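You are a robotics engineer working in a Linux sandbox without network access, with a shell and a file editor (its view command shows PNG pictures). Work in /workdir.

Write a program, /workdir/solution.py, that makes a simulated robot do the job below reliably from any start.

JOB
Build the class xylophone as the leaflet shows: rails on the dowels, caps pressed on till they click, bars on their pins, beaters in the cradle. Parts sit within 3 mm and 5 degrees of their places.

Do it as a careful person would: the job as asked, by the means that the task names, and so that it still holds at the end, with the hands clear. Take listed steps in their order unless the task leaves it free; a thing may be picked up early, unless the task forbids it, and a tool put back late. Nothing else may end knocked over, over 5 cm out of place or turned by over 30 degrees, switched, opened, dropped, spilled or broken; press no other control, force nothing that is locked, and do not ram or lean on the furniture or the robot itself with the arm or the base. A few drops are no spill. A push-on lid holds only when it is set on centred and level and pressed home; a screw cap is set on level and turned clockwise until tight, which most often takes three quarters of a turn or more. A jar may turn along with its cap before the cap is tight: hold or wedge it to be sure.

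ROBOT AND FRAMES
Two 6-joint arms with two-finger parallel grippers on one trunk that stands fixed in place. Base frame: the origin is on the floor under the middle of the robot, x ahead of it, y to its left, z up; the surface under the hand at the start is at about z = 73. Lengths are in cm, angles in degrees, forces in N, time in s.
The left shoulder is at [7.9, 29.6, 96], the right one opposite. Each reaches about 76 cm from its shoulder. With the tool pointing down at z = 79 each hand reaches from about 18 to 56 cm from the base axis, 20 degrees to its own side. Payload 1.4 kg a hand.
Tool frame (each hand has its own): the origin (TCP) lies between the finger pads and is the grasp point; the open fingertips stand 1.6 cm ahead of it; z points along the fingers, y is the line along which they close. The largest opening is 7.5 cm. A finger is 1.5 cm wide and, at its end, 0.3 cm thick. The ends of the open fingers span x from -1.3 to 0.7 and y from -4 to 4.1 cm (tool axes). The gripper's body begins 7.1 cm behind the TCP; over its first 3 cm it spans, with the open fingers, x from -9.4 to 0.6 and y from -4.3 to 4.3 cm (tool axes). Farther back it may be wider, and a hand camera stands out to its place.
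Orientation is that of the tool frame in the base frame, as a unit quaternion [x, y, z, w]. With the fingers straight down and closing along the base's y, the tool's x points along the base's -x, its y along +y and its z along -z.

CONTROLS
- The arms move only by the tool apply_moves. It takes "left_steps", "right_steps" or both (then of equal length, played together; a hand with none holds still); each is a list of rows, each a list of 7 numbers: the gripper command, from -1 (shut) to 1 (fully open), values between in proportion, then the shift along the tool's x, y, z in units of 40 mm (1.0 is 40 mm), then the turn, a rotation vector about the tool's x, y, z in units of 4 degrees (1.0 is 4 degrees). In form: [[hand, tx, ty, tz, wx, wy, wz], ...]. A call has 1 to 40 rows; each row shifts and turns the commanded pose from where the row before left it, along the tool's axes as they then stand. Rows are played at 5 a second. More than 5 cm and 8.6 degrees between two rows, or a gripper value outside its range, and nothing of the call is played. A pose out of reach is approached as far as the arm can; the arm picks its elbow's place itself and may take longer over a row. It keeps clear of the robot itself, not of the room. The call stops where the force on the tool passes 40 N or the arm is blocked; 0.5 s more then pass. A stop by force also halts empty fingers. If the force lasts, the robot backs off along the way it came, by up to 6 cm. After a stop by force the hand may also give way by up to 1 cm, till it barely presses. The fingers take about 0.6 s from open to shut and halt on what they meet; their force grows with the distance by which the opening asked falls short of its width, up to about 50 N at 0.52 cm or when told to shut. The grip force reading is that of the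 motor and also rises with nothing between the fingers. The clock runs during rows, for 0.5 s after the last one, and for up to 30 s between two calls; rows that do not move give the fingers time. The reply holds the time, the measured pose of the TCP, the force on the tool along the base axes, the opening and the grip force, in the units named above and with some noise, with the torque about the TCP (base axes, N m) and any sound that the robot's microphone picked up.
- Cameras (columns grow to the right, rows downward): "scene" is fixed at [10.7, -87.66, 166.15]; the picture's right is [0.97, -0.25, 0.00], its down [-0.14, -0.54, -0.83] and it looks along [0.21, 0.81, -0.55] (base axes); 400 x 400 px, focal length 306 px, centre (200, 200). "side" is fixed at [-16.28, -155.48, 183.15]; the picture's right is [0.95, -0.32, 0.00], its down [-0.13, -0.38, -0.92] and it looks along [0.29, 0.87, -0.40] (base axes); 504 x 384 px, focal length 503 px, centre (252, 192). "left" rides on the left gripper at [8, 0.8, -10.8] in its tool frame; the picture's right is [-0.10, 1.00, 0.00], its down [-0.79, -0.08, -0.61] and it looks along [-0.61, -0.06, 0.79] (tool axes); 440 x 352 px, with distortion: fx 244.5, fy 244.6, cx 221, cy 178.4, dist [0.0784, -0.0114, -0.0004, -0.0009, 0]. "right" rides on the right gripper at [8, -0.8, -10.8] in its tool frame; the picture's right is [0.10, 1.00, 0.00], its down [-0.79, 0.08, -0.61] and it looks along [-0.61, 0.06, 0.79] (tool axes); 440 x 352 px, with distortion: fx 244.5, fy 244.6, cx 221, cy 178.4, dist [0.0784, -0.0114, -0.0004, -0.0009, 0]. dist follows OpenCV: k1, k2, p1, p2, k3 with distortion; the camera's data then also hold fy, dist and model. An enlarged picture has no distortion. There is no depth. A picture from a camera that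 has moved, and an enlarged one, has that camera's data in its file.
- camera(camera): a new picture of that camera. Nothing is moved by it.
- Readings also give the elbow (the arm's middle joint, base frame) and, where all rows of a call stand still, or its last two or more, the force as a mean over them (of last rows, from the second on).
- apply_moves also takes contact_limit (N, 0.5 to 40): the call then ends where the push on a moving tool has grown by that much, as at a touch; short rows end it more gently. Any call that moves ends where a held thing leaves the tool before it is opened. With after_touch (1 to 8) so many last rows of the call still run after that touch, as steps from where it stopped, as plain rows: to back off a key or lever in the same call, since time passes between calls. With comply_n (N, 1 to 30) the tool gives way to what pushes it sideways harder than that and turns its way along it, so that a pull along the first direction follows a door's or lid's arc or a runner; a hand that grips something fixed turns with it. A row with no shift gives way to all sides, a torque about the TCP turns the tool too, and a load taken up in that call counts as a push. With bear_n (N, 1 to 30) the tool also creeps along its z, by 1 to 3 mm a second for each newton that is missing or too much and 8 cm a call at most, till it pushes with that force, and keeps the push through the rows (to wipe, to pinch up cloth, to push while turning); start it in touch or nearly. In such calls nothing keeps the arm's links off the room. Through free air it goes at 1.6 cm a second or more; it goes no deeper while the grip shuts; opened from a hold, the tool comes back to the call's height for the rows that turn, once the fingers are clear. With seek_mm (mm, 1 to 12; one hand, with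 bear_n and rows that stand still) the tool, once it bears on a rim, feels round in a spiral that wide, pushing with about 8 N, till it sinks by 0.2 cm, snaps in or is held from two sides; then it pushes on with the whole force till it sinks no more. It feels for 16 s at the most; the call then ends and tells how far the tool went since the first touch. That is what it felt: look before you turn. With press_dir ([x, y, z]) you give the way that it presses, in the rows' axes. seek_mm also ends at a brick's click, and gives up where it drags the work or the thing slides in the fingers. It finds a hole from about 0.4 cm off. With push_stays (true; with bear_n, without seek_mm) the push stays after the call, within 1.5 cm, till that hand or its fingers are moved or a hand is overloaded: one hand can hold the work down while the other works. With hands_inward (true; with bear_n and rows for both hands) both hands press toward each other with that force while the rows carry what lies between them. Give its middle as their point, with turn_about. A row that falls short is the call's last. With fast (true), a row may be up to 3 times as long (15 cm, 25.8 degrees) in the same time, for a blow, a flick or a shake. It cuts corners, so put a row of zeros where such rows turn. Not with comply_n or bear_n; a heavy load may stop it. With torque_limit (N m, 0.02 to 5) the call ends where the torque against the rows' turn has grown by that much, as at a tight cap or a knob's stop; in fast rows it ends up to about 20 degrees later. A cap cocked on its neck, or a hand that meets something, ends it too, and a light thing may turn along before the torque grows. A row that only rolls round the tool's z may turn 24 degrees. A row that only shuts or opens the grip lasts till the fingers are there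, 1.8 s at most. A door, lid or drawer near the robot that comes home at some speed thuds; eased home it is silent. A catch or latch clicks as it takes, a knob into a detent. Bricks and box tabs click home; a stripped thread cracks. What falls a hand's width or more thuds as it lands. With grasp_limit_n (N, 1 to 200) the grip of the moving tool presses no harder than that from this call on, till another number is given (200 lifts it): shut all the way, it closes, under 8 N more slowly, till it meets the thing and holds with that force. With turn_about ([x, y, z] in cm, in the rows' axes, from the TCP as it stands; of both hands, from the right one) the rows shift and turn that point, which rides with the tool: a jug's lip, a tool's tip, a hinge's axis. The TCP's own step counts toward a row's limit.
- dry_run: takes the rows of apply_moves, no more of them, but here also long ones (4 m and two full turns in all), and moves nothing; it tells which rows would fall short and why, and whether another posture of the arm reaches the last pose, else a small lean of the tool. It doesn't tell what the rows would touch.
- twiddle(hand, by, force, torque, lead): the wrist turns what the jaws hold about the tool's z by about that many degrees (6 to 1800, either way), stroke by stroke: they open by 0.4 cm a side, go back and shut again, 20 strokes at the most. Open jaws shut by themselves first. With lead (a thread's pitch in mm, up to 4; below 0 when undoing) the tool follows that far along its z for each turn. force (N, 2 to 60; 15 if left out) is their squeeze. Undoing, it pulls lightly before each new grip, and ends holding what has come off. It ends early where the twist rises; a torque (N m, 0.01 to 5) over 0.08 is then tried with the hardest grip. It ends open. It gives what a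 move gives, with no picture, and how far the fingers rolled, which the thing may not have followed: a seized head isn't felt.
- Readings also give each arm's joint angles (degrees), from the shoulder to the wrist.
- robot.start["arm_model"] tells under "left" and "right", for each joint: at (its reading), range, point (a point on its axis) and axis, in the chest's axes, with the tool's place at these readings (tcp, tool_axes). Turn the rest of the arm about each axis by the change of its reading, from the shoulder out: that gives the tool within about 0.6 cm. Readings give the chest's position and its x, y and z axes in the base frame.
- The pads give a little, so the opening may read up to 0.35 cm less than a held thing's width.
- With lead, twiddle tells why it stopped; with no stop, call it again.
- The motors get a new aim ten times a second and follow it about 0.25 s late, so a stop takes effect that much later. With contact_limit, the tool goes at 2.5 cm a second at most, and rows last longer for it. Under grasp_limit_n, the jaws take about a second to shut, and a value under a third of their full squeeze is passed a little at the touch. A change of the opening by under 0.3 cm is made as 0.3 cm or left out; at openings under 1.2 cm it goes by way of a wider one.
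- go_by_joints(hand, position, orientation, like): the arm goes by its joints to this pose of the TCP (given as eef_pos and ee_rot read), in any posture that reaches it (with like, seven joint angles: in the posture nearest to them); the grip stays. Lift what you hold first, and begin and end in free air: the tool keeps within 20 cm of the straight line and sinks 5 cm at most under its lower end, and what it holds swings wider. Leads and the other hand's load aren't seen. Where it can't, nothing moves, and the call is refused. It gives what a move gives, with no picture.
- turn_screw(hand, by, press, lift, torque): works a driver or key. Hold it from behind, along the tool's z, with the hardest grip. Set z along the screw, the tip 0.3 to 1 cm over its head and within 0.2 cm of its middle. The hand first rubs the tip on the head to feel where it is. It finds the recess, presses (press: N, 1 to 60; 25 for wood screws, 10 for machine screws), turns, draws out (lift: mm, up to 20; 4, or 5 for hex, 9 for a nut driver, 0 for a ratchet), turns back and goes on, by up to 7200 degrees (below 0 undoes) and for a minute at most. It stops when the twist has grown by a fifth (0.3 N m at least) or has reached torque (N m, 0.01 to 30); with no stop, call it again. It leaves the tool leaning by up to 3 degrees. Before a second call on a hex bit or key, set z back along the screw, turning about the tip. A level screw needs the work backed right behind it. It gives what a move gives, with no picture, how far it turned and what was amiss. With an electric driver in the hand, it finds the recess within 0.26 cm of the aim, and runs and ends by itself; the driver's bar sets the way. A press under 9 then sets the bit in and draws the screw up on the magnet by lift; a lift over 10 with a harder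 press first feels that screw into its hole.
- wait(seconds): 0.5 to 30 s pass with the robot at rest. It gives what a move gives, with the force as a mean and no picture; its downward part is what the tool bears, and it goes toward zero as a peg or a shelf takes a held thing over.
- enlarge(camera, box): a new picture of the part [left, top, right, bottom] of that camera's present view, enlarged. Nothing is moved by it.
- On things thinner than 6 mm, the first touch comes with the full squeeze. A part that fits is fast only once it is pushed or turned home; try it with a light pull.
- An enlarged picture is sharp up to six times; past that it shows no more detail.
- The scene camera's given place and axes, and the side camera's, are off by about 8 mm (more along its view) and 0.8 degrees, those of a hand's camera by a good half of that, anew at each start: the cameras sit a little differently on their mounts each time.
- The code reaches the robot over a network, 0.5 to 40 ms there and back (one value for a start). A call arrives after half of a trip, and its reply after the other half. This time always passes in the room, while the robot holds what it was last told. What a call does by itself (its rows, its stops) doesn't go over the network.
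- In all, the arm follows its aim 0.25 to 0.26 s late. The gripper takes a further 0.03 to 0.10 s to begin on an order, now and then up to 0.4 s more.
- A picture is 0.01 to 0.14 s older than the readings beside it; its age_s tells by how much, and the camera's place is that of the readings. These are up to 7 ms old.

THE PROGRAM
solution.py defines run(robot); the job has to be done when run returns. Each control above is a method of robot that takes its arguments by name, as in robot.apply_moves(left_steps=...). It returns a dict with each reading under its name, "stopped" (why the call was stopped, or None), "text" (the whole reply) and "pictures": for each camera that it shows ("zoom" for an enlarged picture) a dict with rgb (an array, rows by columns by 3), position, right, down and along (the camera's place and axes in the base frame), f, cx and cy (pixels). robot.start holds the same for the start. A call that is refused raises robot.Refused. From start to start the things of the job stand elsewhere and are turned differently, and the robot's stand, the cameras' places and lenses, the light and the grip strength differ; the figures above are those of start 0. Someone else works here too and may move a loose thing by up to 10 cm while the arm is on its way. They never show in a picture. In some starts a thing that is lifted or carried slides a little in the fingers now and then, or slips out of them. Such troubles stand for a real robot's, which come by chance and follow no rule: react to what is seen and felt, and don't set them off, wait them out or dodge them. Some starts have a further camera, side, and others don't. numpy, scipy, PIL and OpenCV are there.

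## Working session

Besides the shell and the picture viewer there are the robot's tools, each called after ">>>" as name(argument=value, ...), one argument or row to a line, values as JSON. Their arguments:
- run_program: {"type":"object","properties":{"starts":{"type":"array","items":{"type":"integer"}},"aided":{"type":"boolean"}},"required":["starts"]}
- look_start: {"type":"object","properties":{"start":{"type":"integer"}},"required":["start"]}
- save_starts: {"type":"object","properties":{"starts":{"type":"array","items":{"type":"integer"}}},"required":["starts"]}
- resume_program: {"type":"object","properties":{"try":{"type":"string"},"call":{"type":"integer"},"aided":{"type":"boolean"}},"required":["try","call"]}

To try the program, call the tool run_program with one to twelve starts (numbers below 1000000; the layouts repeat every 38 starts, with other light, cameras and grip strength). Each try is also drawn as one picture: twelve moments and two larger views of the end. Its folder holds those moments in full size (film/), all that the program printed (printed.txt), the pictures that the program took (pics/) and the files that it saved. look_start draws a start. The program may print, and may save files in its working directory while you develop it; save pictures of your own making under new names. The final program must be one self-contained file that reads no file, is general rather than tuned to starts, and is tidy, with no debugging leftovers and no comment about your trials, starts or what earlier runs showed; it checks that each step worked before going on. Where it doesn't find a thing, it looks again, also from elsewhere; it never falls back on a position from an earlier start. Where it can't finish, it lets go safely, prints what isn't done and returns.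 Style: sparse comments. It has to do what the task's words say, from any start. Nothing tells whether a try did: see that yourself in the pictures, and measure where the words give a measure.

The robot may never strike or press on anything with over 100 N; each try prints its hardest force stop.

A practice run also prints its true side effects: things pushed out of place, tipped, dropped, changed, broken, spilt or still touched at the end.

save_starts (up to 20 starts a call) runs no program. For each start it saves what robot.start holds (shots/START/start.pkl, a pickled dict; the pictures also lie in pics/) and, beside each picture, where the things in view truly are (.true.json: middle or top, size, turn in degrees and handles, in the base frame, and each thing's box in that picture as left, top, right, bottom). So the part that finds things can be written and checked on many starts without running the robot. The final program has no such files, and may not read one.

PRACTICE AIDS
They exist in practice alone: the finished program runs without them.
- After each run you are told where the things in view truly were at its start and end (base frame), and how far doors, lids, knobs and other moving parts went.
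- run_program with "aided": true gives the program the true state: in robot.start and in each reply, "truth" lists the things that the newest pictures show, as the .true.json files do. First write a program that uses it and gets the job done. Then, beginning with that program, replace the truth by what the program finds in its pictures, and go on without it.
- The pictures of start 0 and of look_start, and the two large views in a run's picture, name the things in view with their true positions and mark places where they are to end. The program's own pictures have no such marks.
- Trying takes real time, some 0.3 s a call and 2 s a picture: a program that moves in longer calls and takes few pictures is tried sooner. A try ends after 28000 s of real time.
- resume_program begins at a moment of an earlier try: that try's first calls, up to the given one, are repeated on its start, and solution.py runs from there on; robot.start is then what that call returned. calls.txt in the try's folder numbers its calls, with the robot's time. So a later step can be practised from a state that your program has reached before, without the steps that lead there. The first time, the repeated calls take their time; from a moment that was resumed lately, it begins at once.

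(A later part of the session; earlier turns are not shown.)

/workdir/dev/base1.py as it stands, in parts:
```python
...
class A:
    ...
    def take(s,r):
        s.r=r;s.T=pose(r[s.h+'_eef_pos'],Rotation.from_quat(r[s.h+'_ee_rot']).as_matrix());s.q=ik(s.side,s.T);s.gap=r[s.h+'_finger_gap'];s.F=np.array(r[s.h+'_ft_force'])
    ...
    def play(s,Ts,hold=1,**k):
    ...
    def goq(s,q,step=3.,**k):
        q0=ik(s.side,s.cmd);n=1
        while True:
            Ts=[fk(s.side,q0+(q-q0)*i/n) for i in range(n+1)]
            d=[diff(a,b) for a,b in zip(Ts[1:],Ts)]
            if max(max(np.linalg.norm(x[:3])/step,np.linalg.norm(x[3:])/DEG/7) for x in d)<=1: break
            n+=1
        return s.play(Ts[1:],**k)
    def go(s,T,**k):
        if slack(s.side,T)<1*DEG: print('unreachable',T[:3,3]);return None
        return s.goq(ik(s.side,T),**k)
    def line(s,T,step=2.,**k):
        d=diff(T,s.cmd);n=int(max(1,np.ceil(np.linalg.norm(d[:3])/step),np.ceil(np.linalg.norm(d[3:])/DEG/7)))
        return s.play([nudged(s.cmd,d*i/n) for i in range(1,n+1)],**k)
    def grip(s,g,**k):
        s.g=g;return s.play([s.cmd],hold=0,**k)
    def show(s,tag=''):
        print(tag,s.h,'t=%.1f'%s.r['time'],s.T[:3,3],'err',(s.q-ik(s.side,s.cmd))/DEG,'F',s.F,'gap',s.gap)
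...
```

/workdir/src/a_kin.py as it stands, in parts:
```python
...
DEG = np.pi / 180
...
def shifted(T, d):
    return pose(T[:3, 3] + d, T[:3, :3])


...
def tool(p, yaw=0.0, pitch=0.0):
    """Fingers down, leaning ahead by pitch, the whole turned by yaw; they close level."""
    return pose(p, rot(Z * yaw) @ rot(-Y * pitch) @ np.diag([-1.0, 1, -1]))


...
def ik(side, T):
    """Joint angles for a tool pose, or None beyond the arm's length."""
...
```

View /workdir/tmp/a.png

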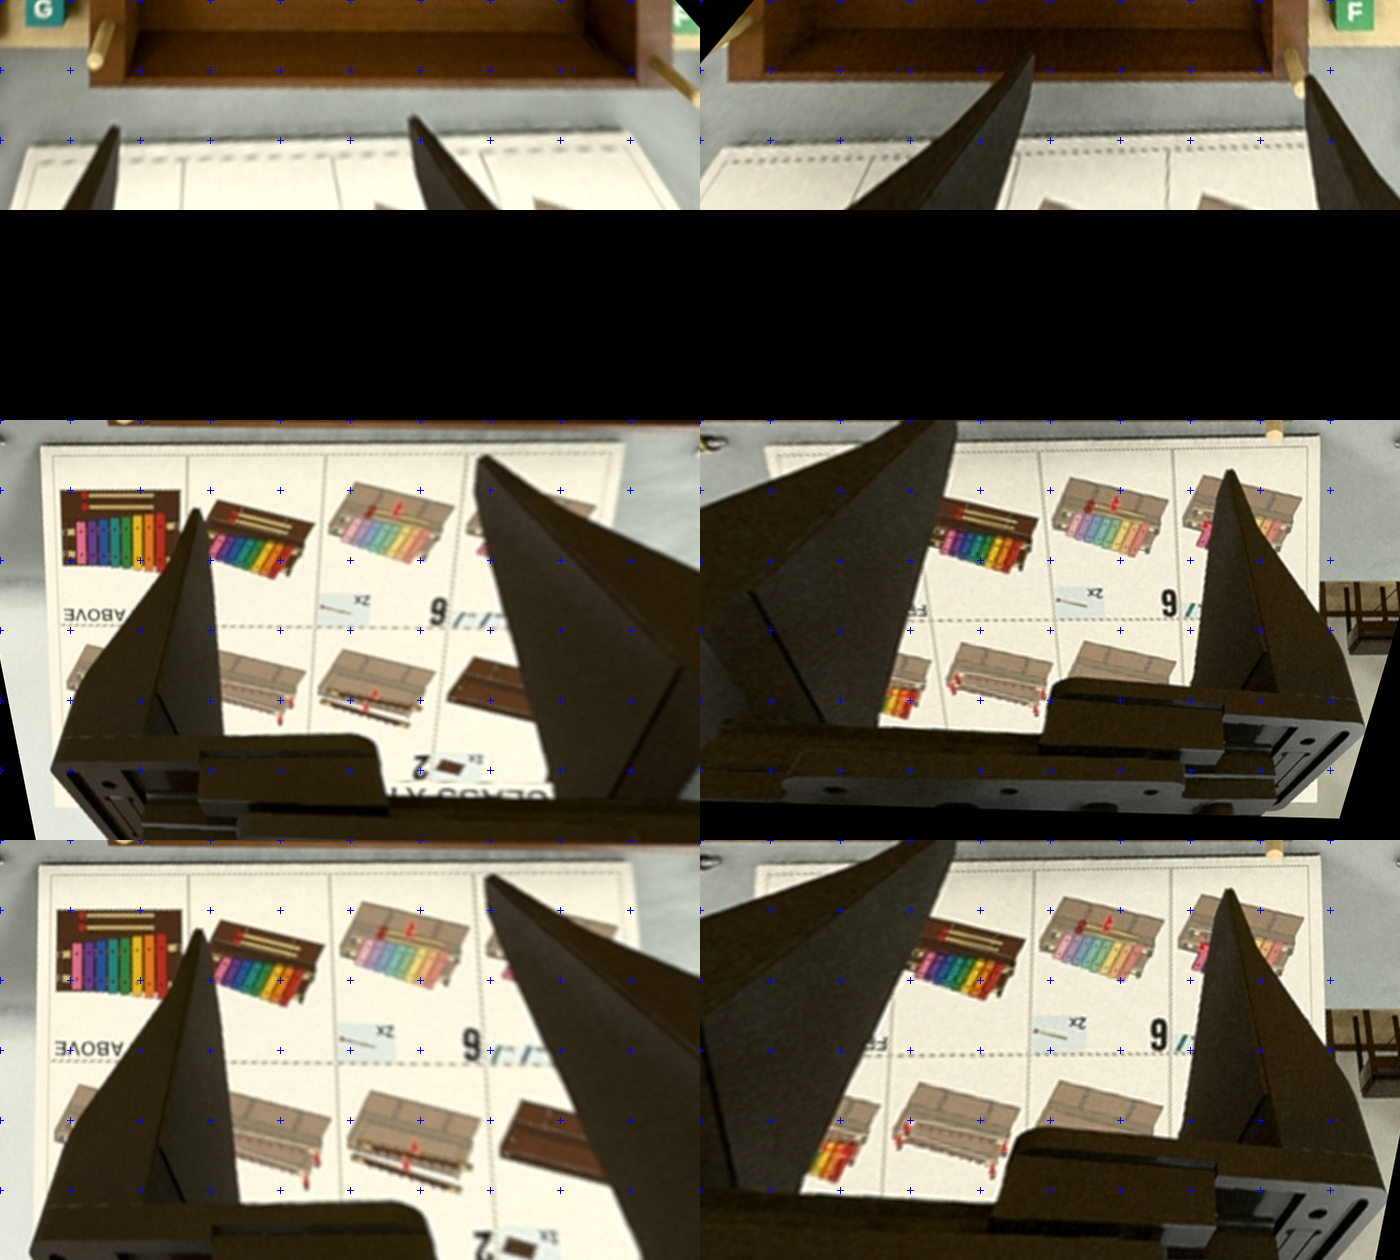

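```bash
cd /workdir; cat src/a_kin.py dev/base1.py > solution.py; cat >> solution.py <<'E'

def run(robot):
    R=A(robot,'right');a=R;s=-1
    def brief(r): return {k:v for k,v in r.items() if k not in('pictures','text','truth') and not k.startswith(('left','chest'))}
    T=tool([34,-52,84],0,15*DEG);R.go(tool([30,-45,95]));R.go(T)
    print('enlarge',brief(robot.enlarge(camera='right',box=[0,0,440,352])))
    print('dry ok',robot.dry_run(right_steps=[[1,0,0,-.5,0,0,0]]))
    print('dry bad',robot.dry_run(right_steps=[[1,0,0,-.5,0,0,0],[1,0,0,-5,0,0,0],[1,0,0,-10,0,0,0]]))
    print('dry self',robot.dry_run(right_steps=[[1,0,5,-2,0,0,0],[1,4,0,0,0,0,0]]))
    q=ik(s,T)
    for j in (0,1,2,3):
        for d in (3,-3):
            a.goq(q-np.eye(6)[j]*d*DEG);a.goq(q);q0=a.q.copy();L=[]
            for w in (1,4):
                a.take(robot.wait(seconds=w));L.append((a.q-q0)[j]/DEG)
            print('j',j,d,'lag',(q-q0)/DEG,'creep',np.array(L))
            L=[]
            for k in list(range(1,7))+list(range(5,-10,-1)):
                a.goq(q+np.eye(6)[j]*np.sign(d)*k*.1*DEG*(1.5 if j in(1,2) else 1),hold=0);L.append((a.q-q0)[j]/DEG)
            print('   steps',np.array(L))
    a.grip(-1)
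    for p,th in (((33,-52),0),((52,-52),30),((62,-52),35)):
        T=tool([*p,77],0,th*DEG);a.go(shifted(T,Z*8));a.line(T);a.moves.append('press')
        for k in range(30):
            r=a.line(shifted(a.cmd,-Z*.4),hold=2);a.show('press');print('   ',r.get('right_mean force'),r['right_moment'])
            if a.F[2]>20 or r['stopped']: break
        a.line(shifted(T,Z*2));a.show('up')
    T=tool([52,-52,77],0,30*DEG);a.go(T)
    r=a.line(shifted(T,-Z*6),step=.3,hold=0,contact_limit=5);a.show('touch');print(r['text'][:200],brief(r))
    a.line(shifted(a.cmd,Z*3));a.show('after')
    r=robot.go_by_joints(hand='right',position=list(T[:3,3]),orientation=list(Rotation.from_matrix(T[:3,:3]).as_quat()));a.take(r);a.cmd=T;a.show('gbj')
    a.line(shifted(T,-Z*2.2));a.show('near')
    r=a.play([a.cmd]*8,bear_n=20,press_dir=list(-a.cmd[2,:3]));a.show('bear');print(brief(r),r['text'][-400:])
    a.play([a.cmd]*2);a.show('rest')
    a.line(shifted(a.cmd,Z*4));a.show('after')
    pickle.dump(dict(R=R.moves),open('survey.pkl','wb'))
E
```

```text
(no output)
```

>>> run_program(
  starts=[44],
  aided=true,
)

```text
start 44: the program ran to its end; ended at 276 s after 278 calls; force stops 0; side effects: none; picture: runs/010_start44/film.png
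truly, at the start (base frame, cm): pinned felt rail middle [25.3, 4.0, 75.7], turned -90.0 degrees; pinned felt rail middle [29.3, 4.0, 75.7], turned -90.0 degrees; red note bar middle [46.7, -21.6, 74.7], turned -90.0 degrees; orange note bar middle [46.7, 34.5, 74.7], turned -90.0 degrees; yellow note bar middle [46.7, -31.4, 74.7], turned -90.0 degrees; green note bar middle [46.7, 24.7, 74.7], turned -90.0 degrees; teal note bar middle [46.7, -16.7, 74.7], turned -90.0 degrees; blue note bar middle [46.7, 39.4, 74.7], turned -90.0 degrees; purple note bar middle [46.7, -26.5, 74.7], turned -90.0 degrees; pink note bar middle [46.7, 29.6, 74.7], turned -90.0 degrees; xylophone beater middle [44.9, 44.2, 76.1], turned 91.0 degrees; xylophone beater middle [44.8, -36.2, 76.1], turned 91.0 degrees; black dowel cap middle [24.0, 29.8, 75.0], turned 171.0 degrees; black dowel cap middle [29.7, 26.1, 75.0], turned 5.0 degrees; black dowel cap middle [23.4, -16.3, 75.0], turned 7.0 degrees; black dowel cap middle [33.6, -30.4, 75.0], turned 11.0 degrees
truly, at the end (base frame, cm): pinned felt rail middle [25.3, 4.0, 75.7], turned -90.0 degrees; pinned felt rail middle [29.3, 4.0, 75.7], turned -90.0 degrees; red note bar middle [46.7, -21.6, 74.7], turned -90.0 degrees; orange note bar middle [46.7, 34.5, 74.7], turned -90.0 degrees; yellow note bar middle [46.7, -31.4, 74.7], turned -90.0 degrees; green note bar middle [46.7, 24.7, 74.7], turned -90.0 degrees; teal note bar middle [46.7, -16.7, 74.7], turned -90.0 degrees; blue note bar middle [46.7, 39.4, 74.7], turned -90.0 degrees; purple note bar middle [46.7, -26.5, 74.7], turned -90.0 degrees; pink note bar middle [46.7, 29.6, 74.7], turned -90.0 degrees; xylophone beater middle [44.9, 44.2, 76.1], turned 91.0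 degrees; xylophone beater middle [44.8, -36.2, 76.1], turned 91.0 degrees; black dowel cap middle [24.0, 29.8, 75.0], turned 171.0 degrees; black dowel cap middle [29.7, 26.1, 75.0], turned 5.0 degrees; black power lead middle [61.1, -34.2, 73.3]; black power plug middle [59.0, -23.0, 73.6], turned 0.0 degrees
0.3] gap 0.0
time: 269.0
left_eef_pos: [28.33, 17.98, 102.41]
left_ee_rot: [0.001, 1.0, 0.0, 0.003]
left_ft_force: [-0.6, 1.1, -0.1]
left_moment: [0.0, -0.01, 0.01]
left_finger_gap: 7.5
left_gripper_force: 0.1
lef {'stopped': "stopped in row 12 (right hand): the force on the tool changed by as much as was asked; the commanded pose now lies on the row's line, as far along as the tool got", 'time': 269.0, 'right_eef_pos': [52.57, -51.92, 74.99], 'right_ee_rot': [0.001, 0.964, -0.002, 0.265], 'right_ft_force': [-1.6, -0.2, 0.3], 'right_moment': [-0.03, -0.05, -0.02], 'right_finger_gap': 0.0, 'right_gripper_force': 38.9, 'right_joint angles': [-27.6, 52.1, 0.0, 85.8, 14.1, 76.4, -24.1], 'right_elbow': [26.19, -40.61, 112.2], "right joints allow a turn about the tool's z of": [140.0, -90.0], 'stopped in row 12 (right hand)': "the force on the tool changed by as much as was asked; the commanded pose now lies on the row's line, as far along as the tool got"}
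after right t=270.1 [ 52.06 -51.57  76.83] err [ 0.08  0.93  0.85 -0.56  0.    0.05] F [-1.2  0.8 -2.3] gap 0.0
gbj right t=270.9 [ 52.12 -51.74  76.84] err [ 0.29  0.27 -0.14 -0.04  0.02  0.51] F [ 1.7 -1.6 -0.2] gap 0.0
near right t=272.0 [ 52.43 -51.93  75.73] err [ 0.27 -1.14  0.11 -0.08  0.06  0.52] F [0.2 0.2 2.9] gap 0.0
bear right t=274.3 [ 52.35 -51.88  74.68] err [ 0.08  0.31  0.02 -1.01 -0.59  0.43] F [-12.2   5.5  19. ] gap 0.0
{'stopped': None, 'time': 274.3, 'right_eef_pos': [52.35, -51.88, 74.68], 'right_ee_rot': [0.001, 0.964, 0.003, 0.266], 'right_ft_force': [-12.2, 5.5, 19.0], 'right_mean force': [-8.0, 3.97, 12.59], 'right_moment': [-0.08, 0.11, 0.04], 'right_finger_gap': 0.0, 'right_gripper_force': 38.3, 'right_joint angles': [-27.9, 52.3, 0.0, 86.3, 13.7, 75.8, -24.2], 'right_elbow': [26.21, -40.7, 112.19], "right joints allow a turn about the tool's z of": [140.0, -90.0]} 0]
right_mean force: [-8.0, 3.97, 12.59]
right_moment: [-0.08, 0.11, 0.04]
right_finger_gap: 0.0
right_gripper_force: 38.3
right_joint angles: [-27.9, 52.3, 0.0, 86.3, 13.7, 75.8, -24.2]
right_elbow: [26.21, -40.7, 112.19]
right joints allow a turn about the tool's z of: [140.0, -90.0]
chest position: [-0.04, 0.04, 96.0]
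chest axes: [[1.0, 0.0, 0.0005], [0.0, 1.0, -0.0004], [-0.0005, 0.0004, 1.0]]
rest right t=275.4 [ 52.35 -51.88  74.68] err [ 0.08  0.3   0.03 -1.03 -0.56  0.54] F [-12.3   6.   18.3] gap 0.0
after right t=276.5 [ 52.39 -51.86  74.94] err [ 0.08  4.81  1.25 -6.7  -0.69  0.46] F [ 1.4 -0.9  2.2] gap 0.0
```

```bash
cd /workdir; cat runs/010_start44/printed.txt | cut -c1-900
```

```text
enlarge {'stopped': None, '1.03 times; it has an f, cx and cy of its own': ''}
dry ok {'stopped': None, 'text': 'every row is in reach', 'every row is in reach': '', 'truth': [{'name': 'pinned felt rail', 'centre': [25.3, 4.0, 75.7], 'size': [33.5, 1.8, 3.1], 'yaw': -90.0, 'tilt': 0, 'foot_top_z': [74.2, 77.3]}, {'name': 'pinned felt rail', 'centre': [29.3, 4.0, 75.7], 'size': [33.5, 1.8, 3.1], 'yaw': -90.0, 'tilt': 0, 'foot_top_z': [74.2, 77.3]}, {'name': 'red note bar', 'centre': [46.7, -21.6, 74.7], 'size': [2.5, 17.0, 1.1], 'yaw': -90.0, 'tilt': 0, 'foot_top_z': [74.2, 75.3]}, {'name': 'orange note bar', 'centre': [46.7, 34.5, 74.7], 'size': [2.5, 16.3, 1.1], 'yaw': -90.0, 'tilt': 0, 'foot_top_z': [74.2, 75.3]}, {'name': 'yellow note bar', 'centre': [46.7, -31.4, 74.7], 'size': [2.5, 15.6, 1.1], 'yaw': -90.0, 'tilt': 0, 'foot_top_z': [74.2, 75.3]}, {'name': 'green note bar', 'centre': [46.7, 24.7, 74.7], 'size': [2.5, 14.9, 1.1], 'yaw': -90.0, 'tilt': 0, 'foot_
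dry bad {'stopped': None, 'text': 'right hand would fall short: row 3 (row 3: joint 4 at its end (1 is at the shoulder); short by 37.9 cm and 0.0 degrees; no clear posture reaches the last pose from here)', 'right hand would fall short': 'row 3 (row 3: joint 4 at its end (1 is at the shoulder); short by 37.9 cm and 0.0 degrees; no clear posture reaches the last pose from here)', 'truth': [{'name': 'pinned felt rail', 'centre': [25.3, 4.0, 75.7], 'size': [33.5, 1.8, 3.1], 'yaw': -90.0, 'tilt': 0, 'foot_top_z': [74.2, 77.3]}, {'name': 'pinned felt rail', 'centre': [29.3, 4.0, 75.7], 'size': [33.5, 1.8, 3.1], 'yaw': -90.0, 'tilt': 0, 'foot_top_z': [74.2, 77.3]}, {'name': 'red note bar', 'centre': [46.7, -21.6, 74.7], 'size': [2.5, 17.0, 1.1], 'yaw': -90.0, 'tilt': 0, 'foot_top_z': [74.2, 75.3]}, {'name': 'orange note bar', 'centre': [46.7, 34.5, 74.7], 'size': [2.5, 16.3, 1.1], 'yaw': -90.0
dry self {'stopped': None, 'text': "right hand would fall short: row 2 (row 2: the arm would meet the robot's body; short by 8.3 cm and 0.0 degrees; no clear posture reaches the last pose from here)", 'right hand would fall short': "row 2 (row 2: the arm would meet the robot's body; short by 8.3 cm and 0.0 degrees; no clear posture reaches the last pose from here)", 'truth': [{'name': 'pinned felt rail', 'centre': [25.3, 4.0, 75.7], 'size': [33.5, 1.8, 3.1], 'yaw': -90.0, 'tilt': 0, 'foot_top_z': [74.2, 77.3]}, {'name': 'pinned felt rail', 'centre': [29.3, 4.0, 75.7], 'size': [33.5, 1.8, 3.1], 'yaw': -90.0, 'tilt': 0, 'foot_top_z': [74.2, 77.3]}, {'name': 'red note bar', 'centre': [46.7, -21.6, 74.7], 'size': [2.5, 17.0, 1.1], 'yaw': -90.0, 'tilt': 0, 'foot_top_z': [74.2, 75.3]}, {'name': 'orange note bar', 'centre': [46.7, 34.5, 74.7], 'size': [2.5, 16.3, 1.1], 'yaw': -90.0, 'tilt': 0,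 
j 0 3 lag [ 0.15  0.34  0.35 -0.2  -0.35 -0.2 ] creep [0.   0.04]
   steps [ 0.18  0.27  0.31  0.34  0.4   0.51  0.52  0.53  0.46  0.39  0.36  0.29  0.24  0.18  0.15 -0.04 -0.02 -0.08 -0.23 -0.36 -0.5 ]
j 0 -3 lag [-0.51  0.19  0.15 -0.02 -0.12  0.06] creep [-0.01 -0.05]
   steps [-0.15 -0.26 -0.44 -0.67 -0.82 -0.82 -0.82 -0.79 -0.74 -0.63 -0.53 -0.59 -0.48 -0.51 -0.25 -0.25 -0.03 -0.02  0.01  0.02  0.1 ]
j 1 3 lag [-0.28  0.92  0.14 -0.03 -0.1   0.11] creep [-0.02 -0.04]
   steps [0.46 0.58 1.07 1.08 1.1  1.04 1.13 1.11 1.1  1.04 1.05 1.09 1.04 1.03 1.13 0.94 0.99 1.   0.76 0.54 0.53]
j 1 -3 lag [-0.29 -0.98  0.06 -0.   -0.04  0.02] creep [-0.01 -0.01]
   steps [-0.05 -0.14 -0.17 -0.85 -0.86 -0.93 -0.92 -0.9  -0.98 -0.9  -0.88 -0.88 -0.83 -0.83 -0.89 -0.88 -0.82 -0.83 -0.8  -0.35 -0.26]
j 2 3 lag [-0.29 -0.63  0.24  0.1  -0.11  0.09] creep [0.11 0.17]
   steps [ 0.25  0.26  0.25  0.57  0.67  0.85  0.84  0.91  0.81  0.78  0.86  0.81  0.59  0.15 -0.03 -0.03 -0.02 -0.08 -0.59 -0.61 -0.72]
j 2 -3 lag [-0.13 -0.43 -0.62  0.11 -0.02  0.06] creep [-0.06 -0.21]
   steps [-0.49 -0.66 -0.67 -1.09 -1.2  -1.28 -1.3  -1.43 -1.44 -1.2  -0.92 -0.9  -0.74 -0.71 -0.39 -0.35 -0.19 -0.01  0.14  0.41  0.59]
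j 3 3 lag [-0.15 -0.4  -0.53  0.57 -0.02  0.  ] creep [0.04 0.12]
   steps [ 0.12  0.31  0.29  0.7   0.72  0.72  0.73  0.76  0.93  0.92  0.9   0.28  0.28  0.28  0.28  0.28  0.28  0.29 -0.27 -0.28 -0.28]
j 3 -3 lag [-0.05 -0.4  -0.04 -0.35 -0.02  0.13] creep [0.03 0.06]
   steps [ 0.04  0.06 -0.69 -0.66 -0.69 -0.68 -0.66 -0.78 -0.78 -0.76 -0.52 -0.52 -0.5  -0.5  -0.52 -0.51 -0.52 -0.41  0.44  0.45  0.46]
press right t=193.6 [ 33.29 -52.15  77.06] err [ 0.04 -0.7  -0.2   0.13 -0.11 -0.19] F [-0.2 -0.6  2.2] gap 0.0
    [-0.09, -0.43, 1.82] [0.08, 0.0, 0.03]
press right t=194.7 [ 33.36 -52.19  76.65] err [ 0.05 -0.56 -0.43  0.23 -0.11 -0.18] F [-0.1 -0.3  1. ] gap 0.0
    [-0.37, -0.43, 1.65] [0.05, 0.0, 0.05]
press right t=195.8 [ 33.26 -52.16  76.28] err [-0.   -0.78 -0.11  0.13 -0.11 -0.23] F [ 0.6 -1.2  0.3] gap 0.0
    [-0.55, -0.01, 2.24] [0.06, 0.03, 0.06]
press right t=196.9 [ 33.28 -52.18  75.86] err [-0.01 -0.71 -0.17  0.13 -0.11 -0.24] F [ 0.2 -0.5  0.9] gap 0.0
    [0.07, -0.77, 1.7] [0.08, -0.02, 0.03]
press right t=198.0 [ 33.29 -52.17  75.43] err [ 0.   -0.56 -0.36  0.32 -0.14 -0.23] F [-0.8 -0.4  1.3] gap 0.0
    [-0.99, -0.21, 2.15] [0.04, 0.01, 0.04]
press right t=199.1 [ 33.34 -52.2   75.04] err [ 0.02 -0.61 -0.32  0.17 -0.11 -0.21] F [ 0.4 -1.   1.7] gap 0.0
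    [-0.26, -0.56, 1.59] [0.03, -0.01, 0.04]
press right t=200.2 [ 33.29 -52.16  74.64] err [ 0.01 -0.6  -0.31  0.31 -0.14 -0.22] F [ 0.5 -0.6  1.5] gap 0.0
    [-1.09, 0.28, 1.93] [0.07, 0.01, 0.07]
press right t=201.3 [ 33.3  -52.17  74.55] err [ 0.03 -1.17 -0.18  0.59 -0.11 -0.31] F [-0.9  0.2  4.7] gap 0.0
    [-1.04, 0.06, 4.31] [0.05, -0.05, 0.06]
press right t=202.5 [ 33.3  -52.17  74.52] err [ 0.06 -1.65 -0.35  1.34 -0.05 -0.28] F [-1.5  0.8  6. ] gap 0.0
    [-2.1, 0.86, 6.71] [0.05, -0.08, 0.08]
press right t=203.6 [ 33.29 -52.18  74.5 ] err [ 0.04 -2.24 -0.38  1.95 -0.05 -0.3 ] F [-2.7  2.   8. ] gap 0.0
    [-2.87, 1.23, 8.86] [0.06, -0.09, 0.1]
press right t=204.7 [ 33.29 -52.18  74.5 ] err [ 0.04 -2.85 -0.41  2.6  -0.05 -0.3 ] F [-4.1  2.9 10.3] gap 0.0
    [-3.69, 2.15, 11.42] [0.04, -0.16, 0.05]
press right t=205.8 [ 33.29 -52.18  74.47] err [ 0.07 -3.36 -0.54  3.33  0.02 -0.28] F [-4.9  3.1 13. ] gap 0.0
    [-4.72, 3.13, 13.52] [0.02, -0.14, 0.11]
press right t=206.9 [ 33.28 -52.19  74.45] err [ 0.08 -4.   -0.46  3.82  0.11 -0.15] F [-5.1  3.6 14.7] gap 0.0
    [-4.87, 3.54, 15.29] [0.03, -0.14, 0.08]
press right t=208.0 [ 33.28 -52.23  74.42] err [ 0.09 -4.4  -0.76  4.71  0.24 -0.15] F [-3.8  3.1 16.9] gap 0.0
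    [-4.68, 3.74, 17.31] [0.06, -0.14, 0.08]
press right t=209.1 [ 33.26 -52.26  74.39] err [ 0.11 -4.77 -1.11  5.7   0.44 -0.01] F [-3.6  2.6 19.8] gap 0.0
    [-3.47, 3.42, 19.36] [0.11, -0.11, 0.04]
press right t=210.2 [ 33.25 -52.24  74.36] err [ 0.15 -5.33 -1.12  6.37  0.51  0.03] F [-3.5  3.5 22.2] gap 0.0
    [-4.29, 3.67, 22.01] [0.06, -0.18, 0.09]
up right t=212.0 [ 32.56 -51.68  78.25] err [ 0.19  0.93  0.71 -0.5   0.37  0.08] F [ 0.4  0.  -2.7] gap 0.0
press right t=216.7 [ 52.24 -52.38  77.32] err [-0.13 -0.58 -0.57  0.45  0.31 -0.24] F [ 0.6 -1.   0.8] gap 0.0
    [0.45, -0.72, 1.19] [-0.01, 0.03, 0.0]
press right t=217.8 [ 52.27 -52.42  76.93] err [-0.14 -0.62 -0.48  0.23  0.39 -0.13] F [ 0.4 -0.7  1.9] gap 0.0
    [1.0, -1.44, 1.51] [-0.03, 0.08, -0.01]
press right t=218.9 [ 52.31 -52.36  76.58] err [-0.09 -0.64 -0.58  0.41  0.28 -0.18] F [ 1.  -1.2  1.2] gap 0.0
    [-0.33, -0.47, 1.95] [0.01, 0.07, 0.05]
press right t=220.0 [ 52.28 -52.39  76.16] err [-0.14 -0.65 -0.51  0.36  0.26 -0.22] F [-0.1 -0.9  2.3] gap 0.0
    [0.35, -0.86, 2.42] [0.0, 0.04, 0.03]
press right t=221.1 [ 52.3  -52.4   75.73] err [-0.14 -0.59 -0.56  0.34  0.26 -0.22] F [-1.4 -0.7  2.1] gap 0.0
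    [-1.26, 0.64, 2.5] [0.0, 0.07, -0.01]
press right t=222.2 [ 52.31 -52.4   75.31] err [-0.13 -0.56 -0.56  0.32  0.26 -0.21] F [ 0.3 -0.7  2. ] gap 0.0
    [0.06, -0.47, 1.85] [-0.04, 0.07, 0.05]
press right t=223.4 [ 52.25 -52.37  74.95] err [-0.13 -0.75 -0.3   0.24  0.26 -0.22] F [-0.5 -0.1  2.3] gap 0.0
    [-0.66, 0.15, 2.16] [0.0, 0.04, 0.02]
press right t=224.5 [ 52.26 -52.37  74.92] err [-0.13 -1.23 -0.37  0.79  0.27 -0.21] F [-1.9  0.6  4.2] gap 0.0
    [-1.26, 0.51, 4.19] [0.03, 0.07, -0.01]
press right t=225.6 [ 52.25 -52.38  74.9 ] err [-0.14 -1.74 -0.38  1.32  0.26 -0.23] F [-2.4  1.   5.9] gap 0.0
    [-2.97, 1.2, 6.35] [0.02, 0.12, 0.05]
press right t=226.7 [ 52.25 -52.38  74.86] err [-0.14 -2.24 -0.39  1.82  0.26 -0.23] F [-4.9  2.4  8.5] gap 0.0
    [-4.61, 1.62, 8.26] [-0.02, 0.13, 0.03]
press right t=227.8 [ 52.26 -52.38  74.84] err [-0.14 -2.74 -0.41  2.35  0.26 -0.22] F [-5.7  0.9  9.1] gap 0.0
    [-5.43, 2.4, 9.94] [-0.03, 0.1, 0.03]
press right t=228.9 [ 52.26 -52.38  74.81] err [-0.14 -3.26 -0.39  2.85  0.26 -0.22] F [-6.8  2.3 11.8] gap 0.0
    [-7.26, 2.99, 11.91] [-0.07, 0.12, 0.04]
press right t=230.0 [ 52.25 -52.38  74.76] err [-0.14 -3.78 -0.32  3.3   0.26 -0.23] F [-8.8  3.1 12.3] gap 0.0
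    [-8.43, 3.86, 13.28] [-0.07, 0.09, 0.04]
press right t=231.1 [ 52.24 -52.39  74.73] err [-0.16 -4.32 -0.26  3.78  0.25 -0.24] F [-9.9  3.9 14.5] gap 0.0
    [-10.48, 4.63, 15.04] [-0.09, 0.11, 0.06]
press right t=232.3 [ 52.24 -52.39  74.73] err [-0.2  -4.86 -0.28  4.39  0.16 -0.14] F [-11.7   4.4  16.5] gap 0.0
    [-12.04, 5.26, 17.33] [-0.08, 0.11, 0.06]
press right t=233.4 [ 52.25 -52.4   74.7 ] err [-0.18 -5.33 -0.41  5.08  0.21 -0.15] F [-13.    5.6  18.1] gap 0.0
    [-14.08, 6.1, 18.87] [-0.07, 0.11, 0.06]
press right t=234.5 [ 52.26 -52.39  74.66] err [-0.2  -5.83 -0.4   5.6   0.16  0.07] F [-13.5   6.7  20.1] gap 0.0
    [-14.64, 6.18, 20.75] [-0.08, 0.12, 0.09]
up right t=236.2 [ 51.51 -51.9   77.83] err [-0.09  0.95  0.92 -0.94  0.25  0.2 ] F [-1.1  0.1 -1.9] gap 0.0
press right t=240.5 [ 62.25 -52.29  77.52] err [-0.12 -0.58 -0.73  0.6   0.03 -0.4 ] F [ 1.4 -1.4  1. ] gap 0.0
    [2.35, -1.58, 1.46] [-0.01, 0.03, 0.08]
press right t=241.7 [ 62.19 -52.16  76.95] err [-0.06 -0.43 -0.74  0.76 -0.02 -0.24] F [-2.8  1.   2.1] gap 0.0
    [-4.34, 1.31, 2.11] [-0.02, 0.02, 0.03]
press right t=242.8 [ 62.31 -52.2   76.79] err [-0.01 -0.64 -0.76  0.66  0.12 -0.19] F [-0.7  0.2  1.3] gap 0.0
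    [-1.82, 0.47, 2.11] [0.01, 0.03, 0.05]
press right t=243.9 [ 62.31 -52.19  76.26] err [-0.02 -0.38 -1.05  0.84  0.02 -0.31] F [-0.4  0.   1.4] gap 0.0
    [-0.49, 0.02, 2.04] [0.05, 0.04, 0.04]
press right t=245.0 [ 62.31 -52.21  75.93] err [-0.05 -0.56 -0.81  0.69 -0.04 -0.32] F [-0.4  0.1  1.1] gap 0.0
    [-1.77, -0.07, 1.77] [0.01, 0.03, 0.0]
press right t=246.1 [ 62.33 -52.2   75.55] err [-0.03 -0.55 -0.87  0.73 -0.03 -0.3 ] F [ 0.6 -0.9  1.7] gap 0.0
    [0.36, -0.57, 2.08] [0.01, 0.01, 0.01]
press right t=247.2 [ 62.32 -52.23  75.14] err [-0.07 -0.56 -0.84  0.72 -0.04 -0.33] F [-1.1  0.   1.8] gap 0.0
    [-2.33, 0.57, 2.16] [0.03, 0.02, 0.08]
press right t=248.3 [ 62.32 -52.22  75.  ] err [-0.06 -0.88 -0.81  1.   -0.04 -0.32] F [-3.3  0.9  3.5] gap 0.0
    [-3.23, 0.89, 3.71] [0.06, 0.07, 0.06]
press right t=249.4 [ 62.32 -52.23  74.97] err [-0.07 -1.3  -0.83  1.45 -0.04 -0.33] F [-5.5  0.4  3.7] gap 0.0
    [-5.41, 1.2, 4.85] [0.02, 0.08, 0.04]
press right t=250.5 [ 62.34 -52.22  74.94] err [-0.05 -1.71 -0.9   1.92 -0.03 -0.31] F [-5.7  2.1  6.6] gap 0.0
    [-6.62, 1.85, 6.26] [-0.03, 0.05, 0.04]
press right t=251.7 [ 62.34 -52.22  74.91] err [-0.05 -2.17 -0.85  2.33 -0.03 -0.31] F [-8.6  4.1  6.9] gap 0.0
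    [-9.45, 3.43, 7.61] [-0.06, 0.01, 0.06]
press right t=252.8 [ 62.33 -52.23  74.86] err [-0.06 -2.63 -0.74  2.69 -0.04 -0.33] F [-10.9   3.6   8.6] gap 0.0
    [-11.69, 4.47, 9.2] [-0.1, -0.01, 0.07]
press right t=253.9 [ 62.33 -52.23  74.83] err [-0.06 -3.12 -0.63  3.05 -0.01 -0.21] F [-12.8   3.9   9.6] gap 0.0
    [-13.25, 4.99, 10.08] [-0.09, 0.01, 0.03]
press right t=255.0 [ 62.35 -52.25  74.82] err [-0.09 -3.38 -1.09  3.91 -0.06 -0.12] F [-13.7   4.7  10.7] gap 0.0
    [-15.18, 5.29, 11.96] [-0.06, 0.04, 0.05]
press right t=256.1 [ 62.35 -52.25  74.79] err [-0.07 -3.73 -1.31  4.62  0.   -0.14] F [-13.2   4.   13. ] gap 0.0
    [-15.03, 5.61, 13.19] [-0.06, 0.02, 0.03]
press right t=257.2 [ 62.36 -52.26  74.77] err [-0.1  -4.04 -1.64  5.39 -0.04 -0.05] F [-14.3   4.4  14.1] gap 0.0
    [-15.72, 5.89, 14.48] [-0.1, 0.07, 0.03]
press right t=258.3 [ 62.33 -52.26  74.74] err [-0.1  -4.54 -1.55  5.91 -0.01 -0.07] F [-14.5   4.8  14.9] gap 0.0
    [-16.24, 5.76, 15.93] [-0.1, 0.09, 0.02]
press right t=259.4 [ 62.33 -52.26  74.71] err [-0.13 -5.02 -1.46  6.33 -0.09  0.04] F [-15.5   6.4  16.7] gap 0.0
    [-16.76, 5.76, 17.06] [-0.1, 0.1, 0.02]
press right t=260.5 [ 62.34 -52.27  74.69] err [-0.13 -5.53 -1.32  6.7  -0.1   0.03] F [-15.8   6.3  17.8] gap 0.0
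    [-17.46, 5.82, 17.92] [-0.1, 0.1, 0.03]
press right t=261.7 [ 62.35 -52.28  74.68] err [-0.19 -5.78 -1.8   7.65 -0.25  0.12] F [-16.3   6.1  18.8] gap 0.0
    [-18.03, 6.24, 19.33] [-0.11, 0.11, 0.06]
press right t=262.8 [ 62.35 -52.29  74.65] err [-0.25 -6.09 -2.11  8.44 -0.42  0.21] F [-17.1   5.3  21.8] gap 0.0
    [-18.11, 6.06, 20.51] [-0.11, 0.16, -0.01]
up right t=264.7 [ 61.59 -51.78  77.54] err [-0.08  1.4   0.13 -0.13 -0.34  0.32] F [-3.4  0.8 -1.2] gap 0.0
stopped stopped in row 12 (right hand): the force on the tool changed by as much as was asked; the commanded pose now lies on the row's line, as far along as the tool got
touch right t=269.0 [ 52.57 -51.92  74.99] err [0. 0. 0. 0. 0. 0.] F [-1.6 -0.2  0.3] gap 0.0
time: 269.0
left_eef_pos: [28.33, 17.98, 102.41]
left_ee_rot: [0.001, 1.0, 0.0, 0.003]
left_ft_force: [-0.6, 1.1, -0.1]
left_moment: [0.0, -0.01, 0.01]
left_finger_gap: 7.5
left_gripper_force: 0.1
lef {'stopped': "stopped in row 12 (right hand): the force on the tool changed by as much as was asked; the commanded pose now lies on the row's line, as far along as the tool got", 'time': 269.0, 'right_eef_pos': [52.57, -51.92, 74.99], 'right_ee_rot': [0.001, 0.964, -0.002, 0.265], 'right_ft_force': [-1.6, -0.2, 0.3], 'right_moment': [-0.03, -0.05, -0.02], 'right_finger_gap': 0.0, 'right_gripper_force': 38.9, 'right_joint angles': [-27.6, 52.1, 0.0, 85.8, 14.1, 76.4, -24.1], 'right_elbow': [26.19, -40.61, 112.2], "right joints allow a turn about the tool's z of": [140.0, -90.0], 'stopped in row 12 (right hand)': "the force on the tool changed by as much as was asked; the commanded pose now lies on the row's line, as far along as the tool got"}
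after right t=270.1 [ 52.06 -51.57  76.83] err [ 0.08  0.93  0.85 -0.56  0.    0.05] F [-1.2  0.8 -2.3] gap 0.0
gbj right t=270.9 [ 52.12 -51.74  76.84] err [ 0.29  0.27 -0.14 -0.04  0.02  0.51] F [ 1.7 -1.6 -0.2] gap 0.0
near right t=272.0 [ 52.43 -51.93  75.73] err [ 0.27 -1.14  0.11 -0.08  0.06  0.52] F [0.2 0.2 2.9] gap 0.0
bear right t=274.3 [ 52.35 -51.88  74.68] err [ 0.08  0.31  0.02 -1.01 -0.59  0.43] F [-12.2   5.5  19. ] gap 0.0
{'stopped': None, 'time': 274.3, 'right_eef_pos': [52.35, -51.88, 74.68], 'right_ee_rot': [0.001, 0.964, 0.003, 0.266], 'right_ft_force': [-12.2, 5.5, 19.0], 'right_mean force': [-8.0, 3.97, 12.59], 'right_moment': [-0.08, 0.11, 0.04], 'right_finger_gap': 0.0, 'right_gripper_force': 38.3, 'right_joint angles': [-27.9, 52.3, 0.0, 86.3, 13.7, 75.8, -24.2], 'right_elbow': [26.21, -40.7, 112.19], "right joints allow a turn about the tool's z of": [140.0, -90.0]} 0]
right_mean force: [-8.0, 3.97, 12.59]
right_moment: [-0.08, 0.11, 0.04]
right_finger_gap: 0.0
right_gripper_force: 38.3
right_joint angles: [-27.9, 52.3, 0.0, 86.3, 13.7, 75.8, -24.2]
right_elbow: [26.21, -40.7, 112.19]
right joints allow a turn about the tool's z of: [140.0, -90.0]
chest position: [-0.04, 0.04, 96.0]
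chest axes: [[1.0, 0.0, 0.0005], [0.0, 1.0, -0.0004], [-0.0005, 0.0004, 1.0]]
rest right t=275.4 [ 52.35 -51.88  74.68] err [ 0.08  0.3   0.03 -1.03 -0.56  0.54] F [-12.3   6.   18.3] gap 0.0
after right t=276.5 [ 52.39 -51.86  74.94] err [ 0.08  4.81  1.25 -6.7  -0.69  0.46] F [ 1.4 -0.9  2.2] gap 0.0
```

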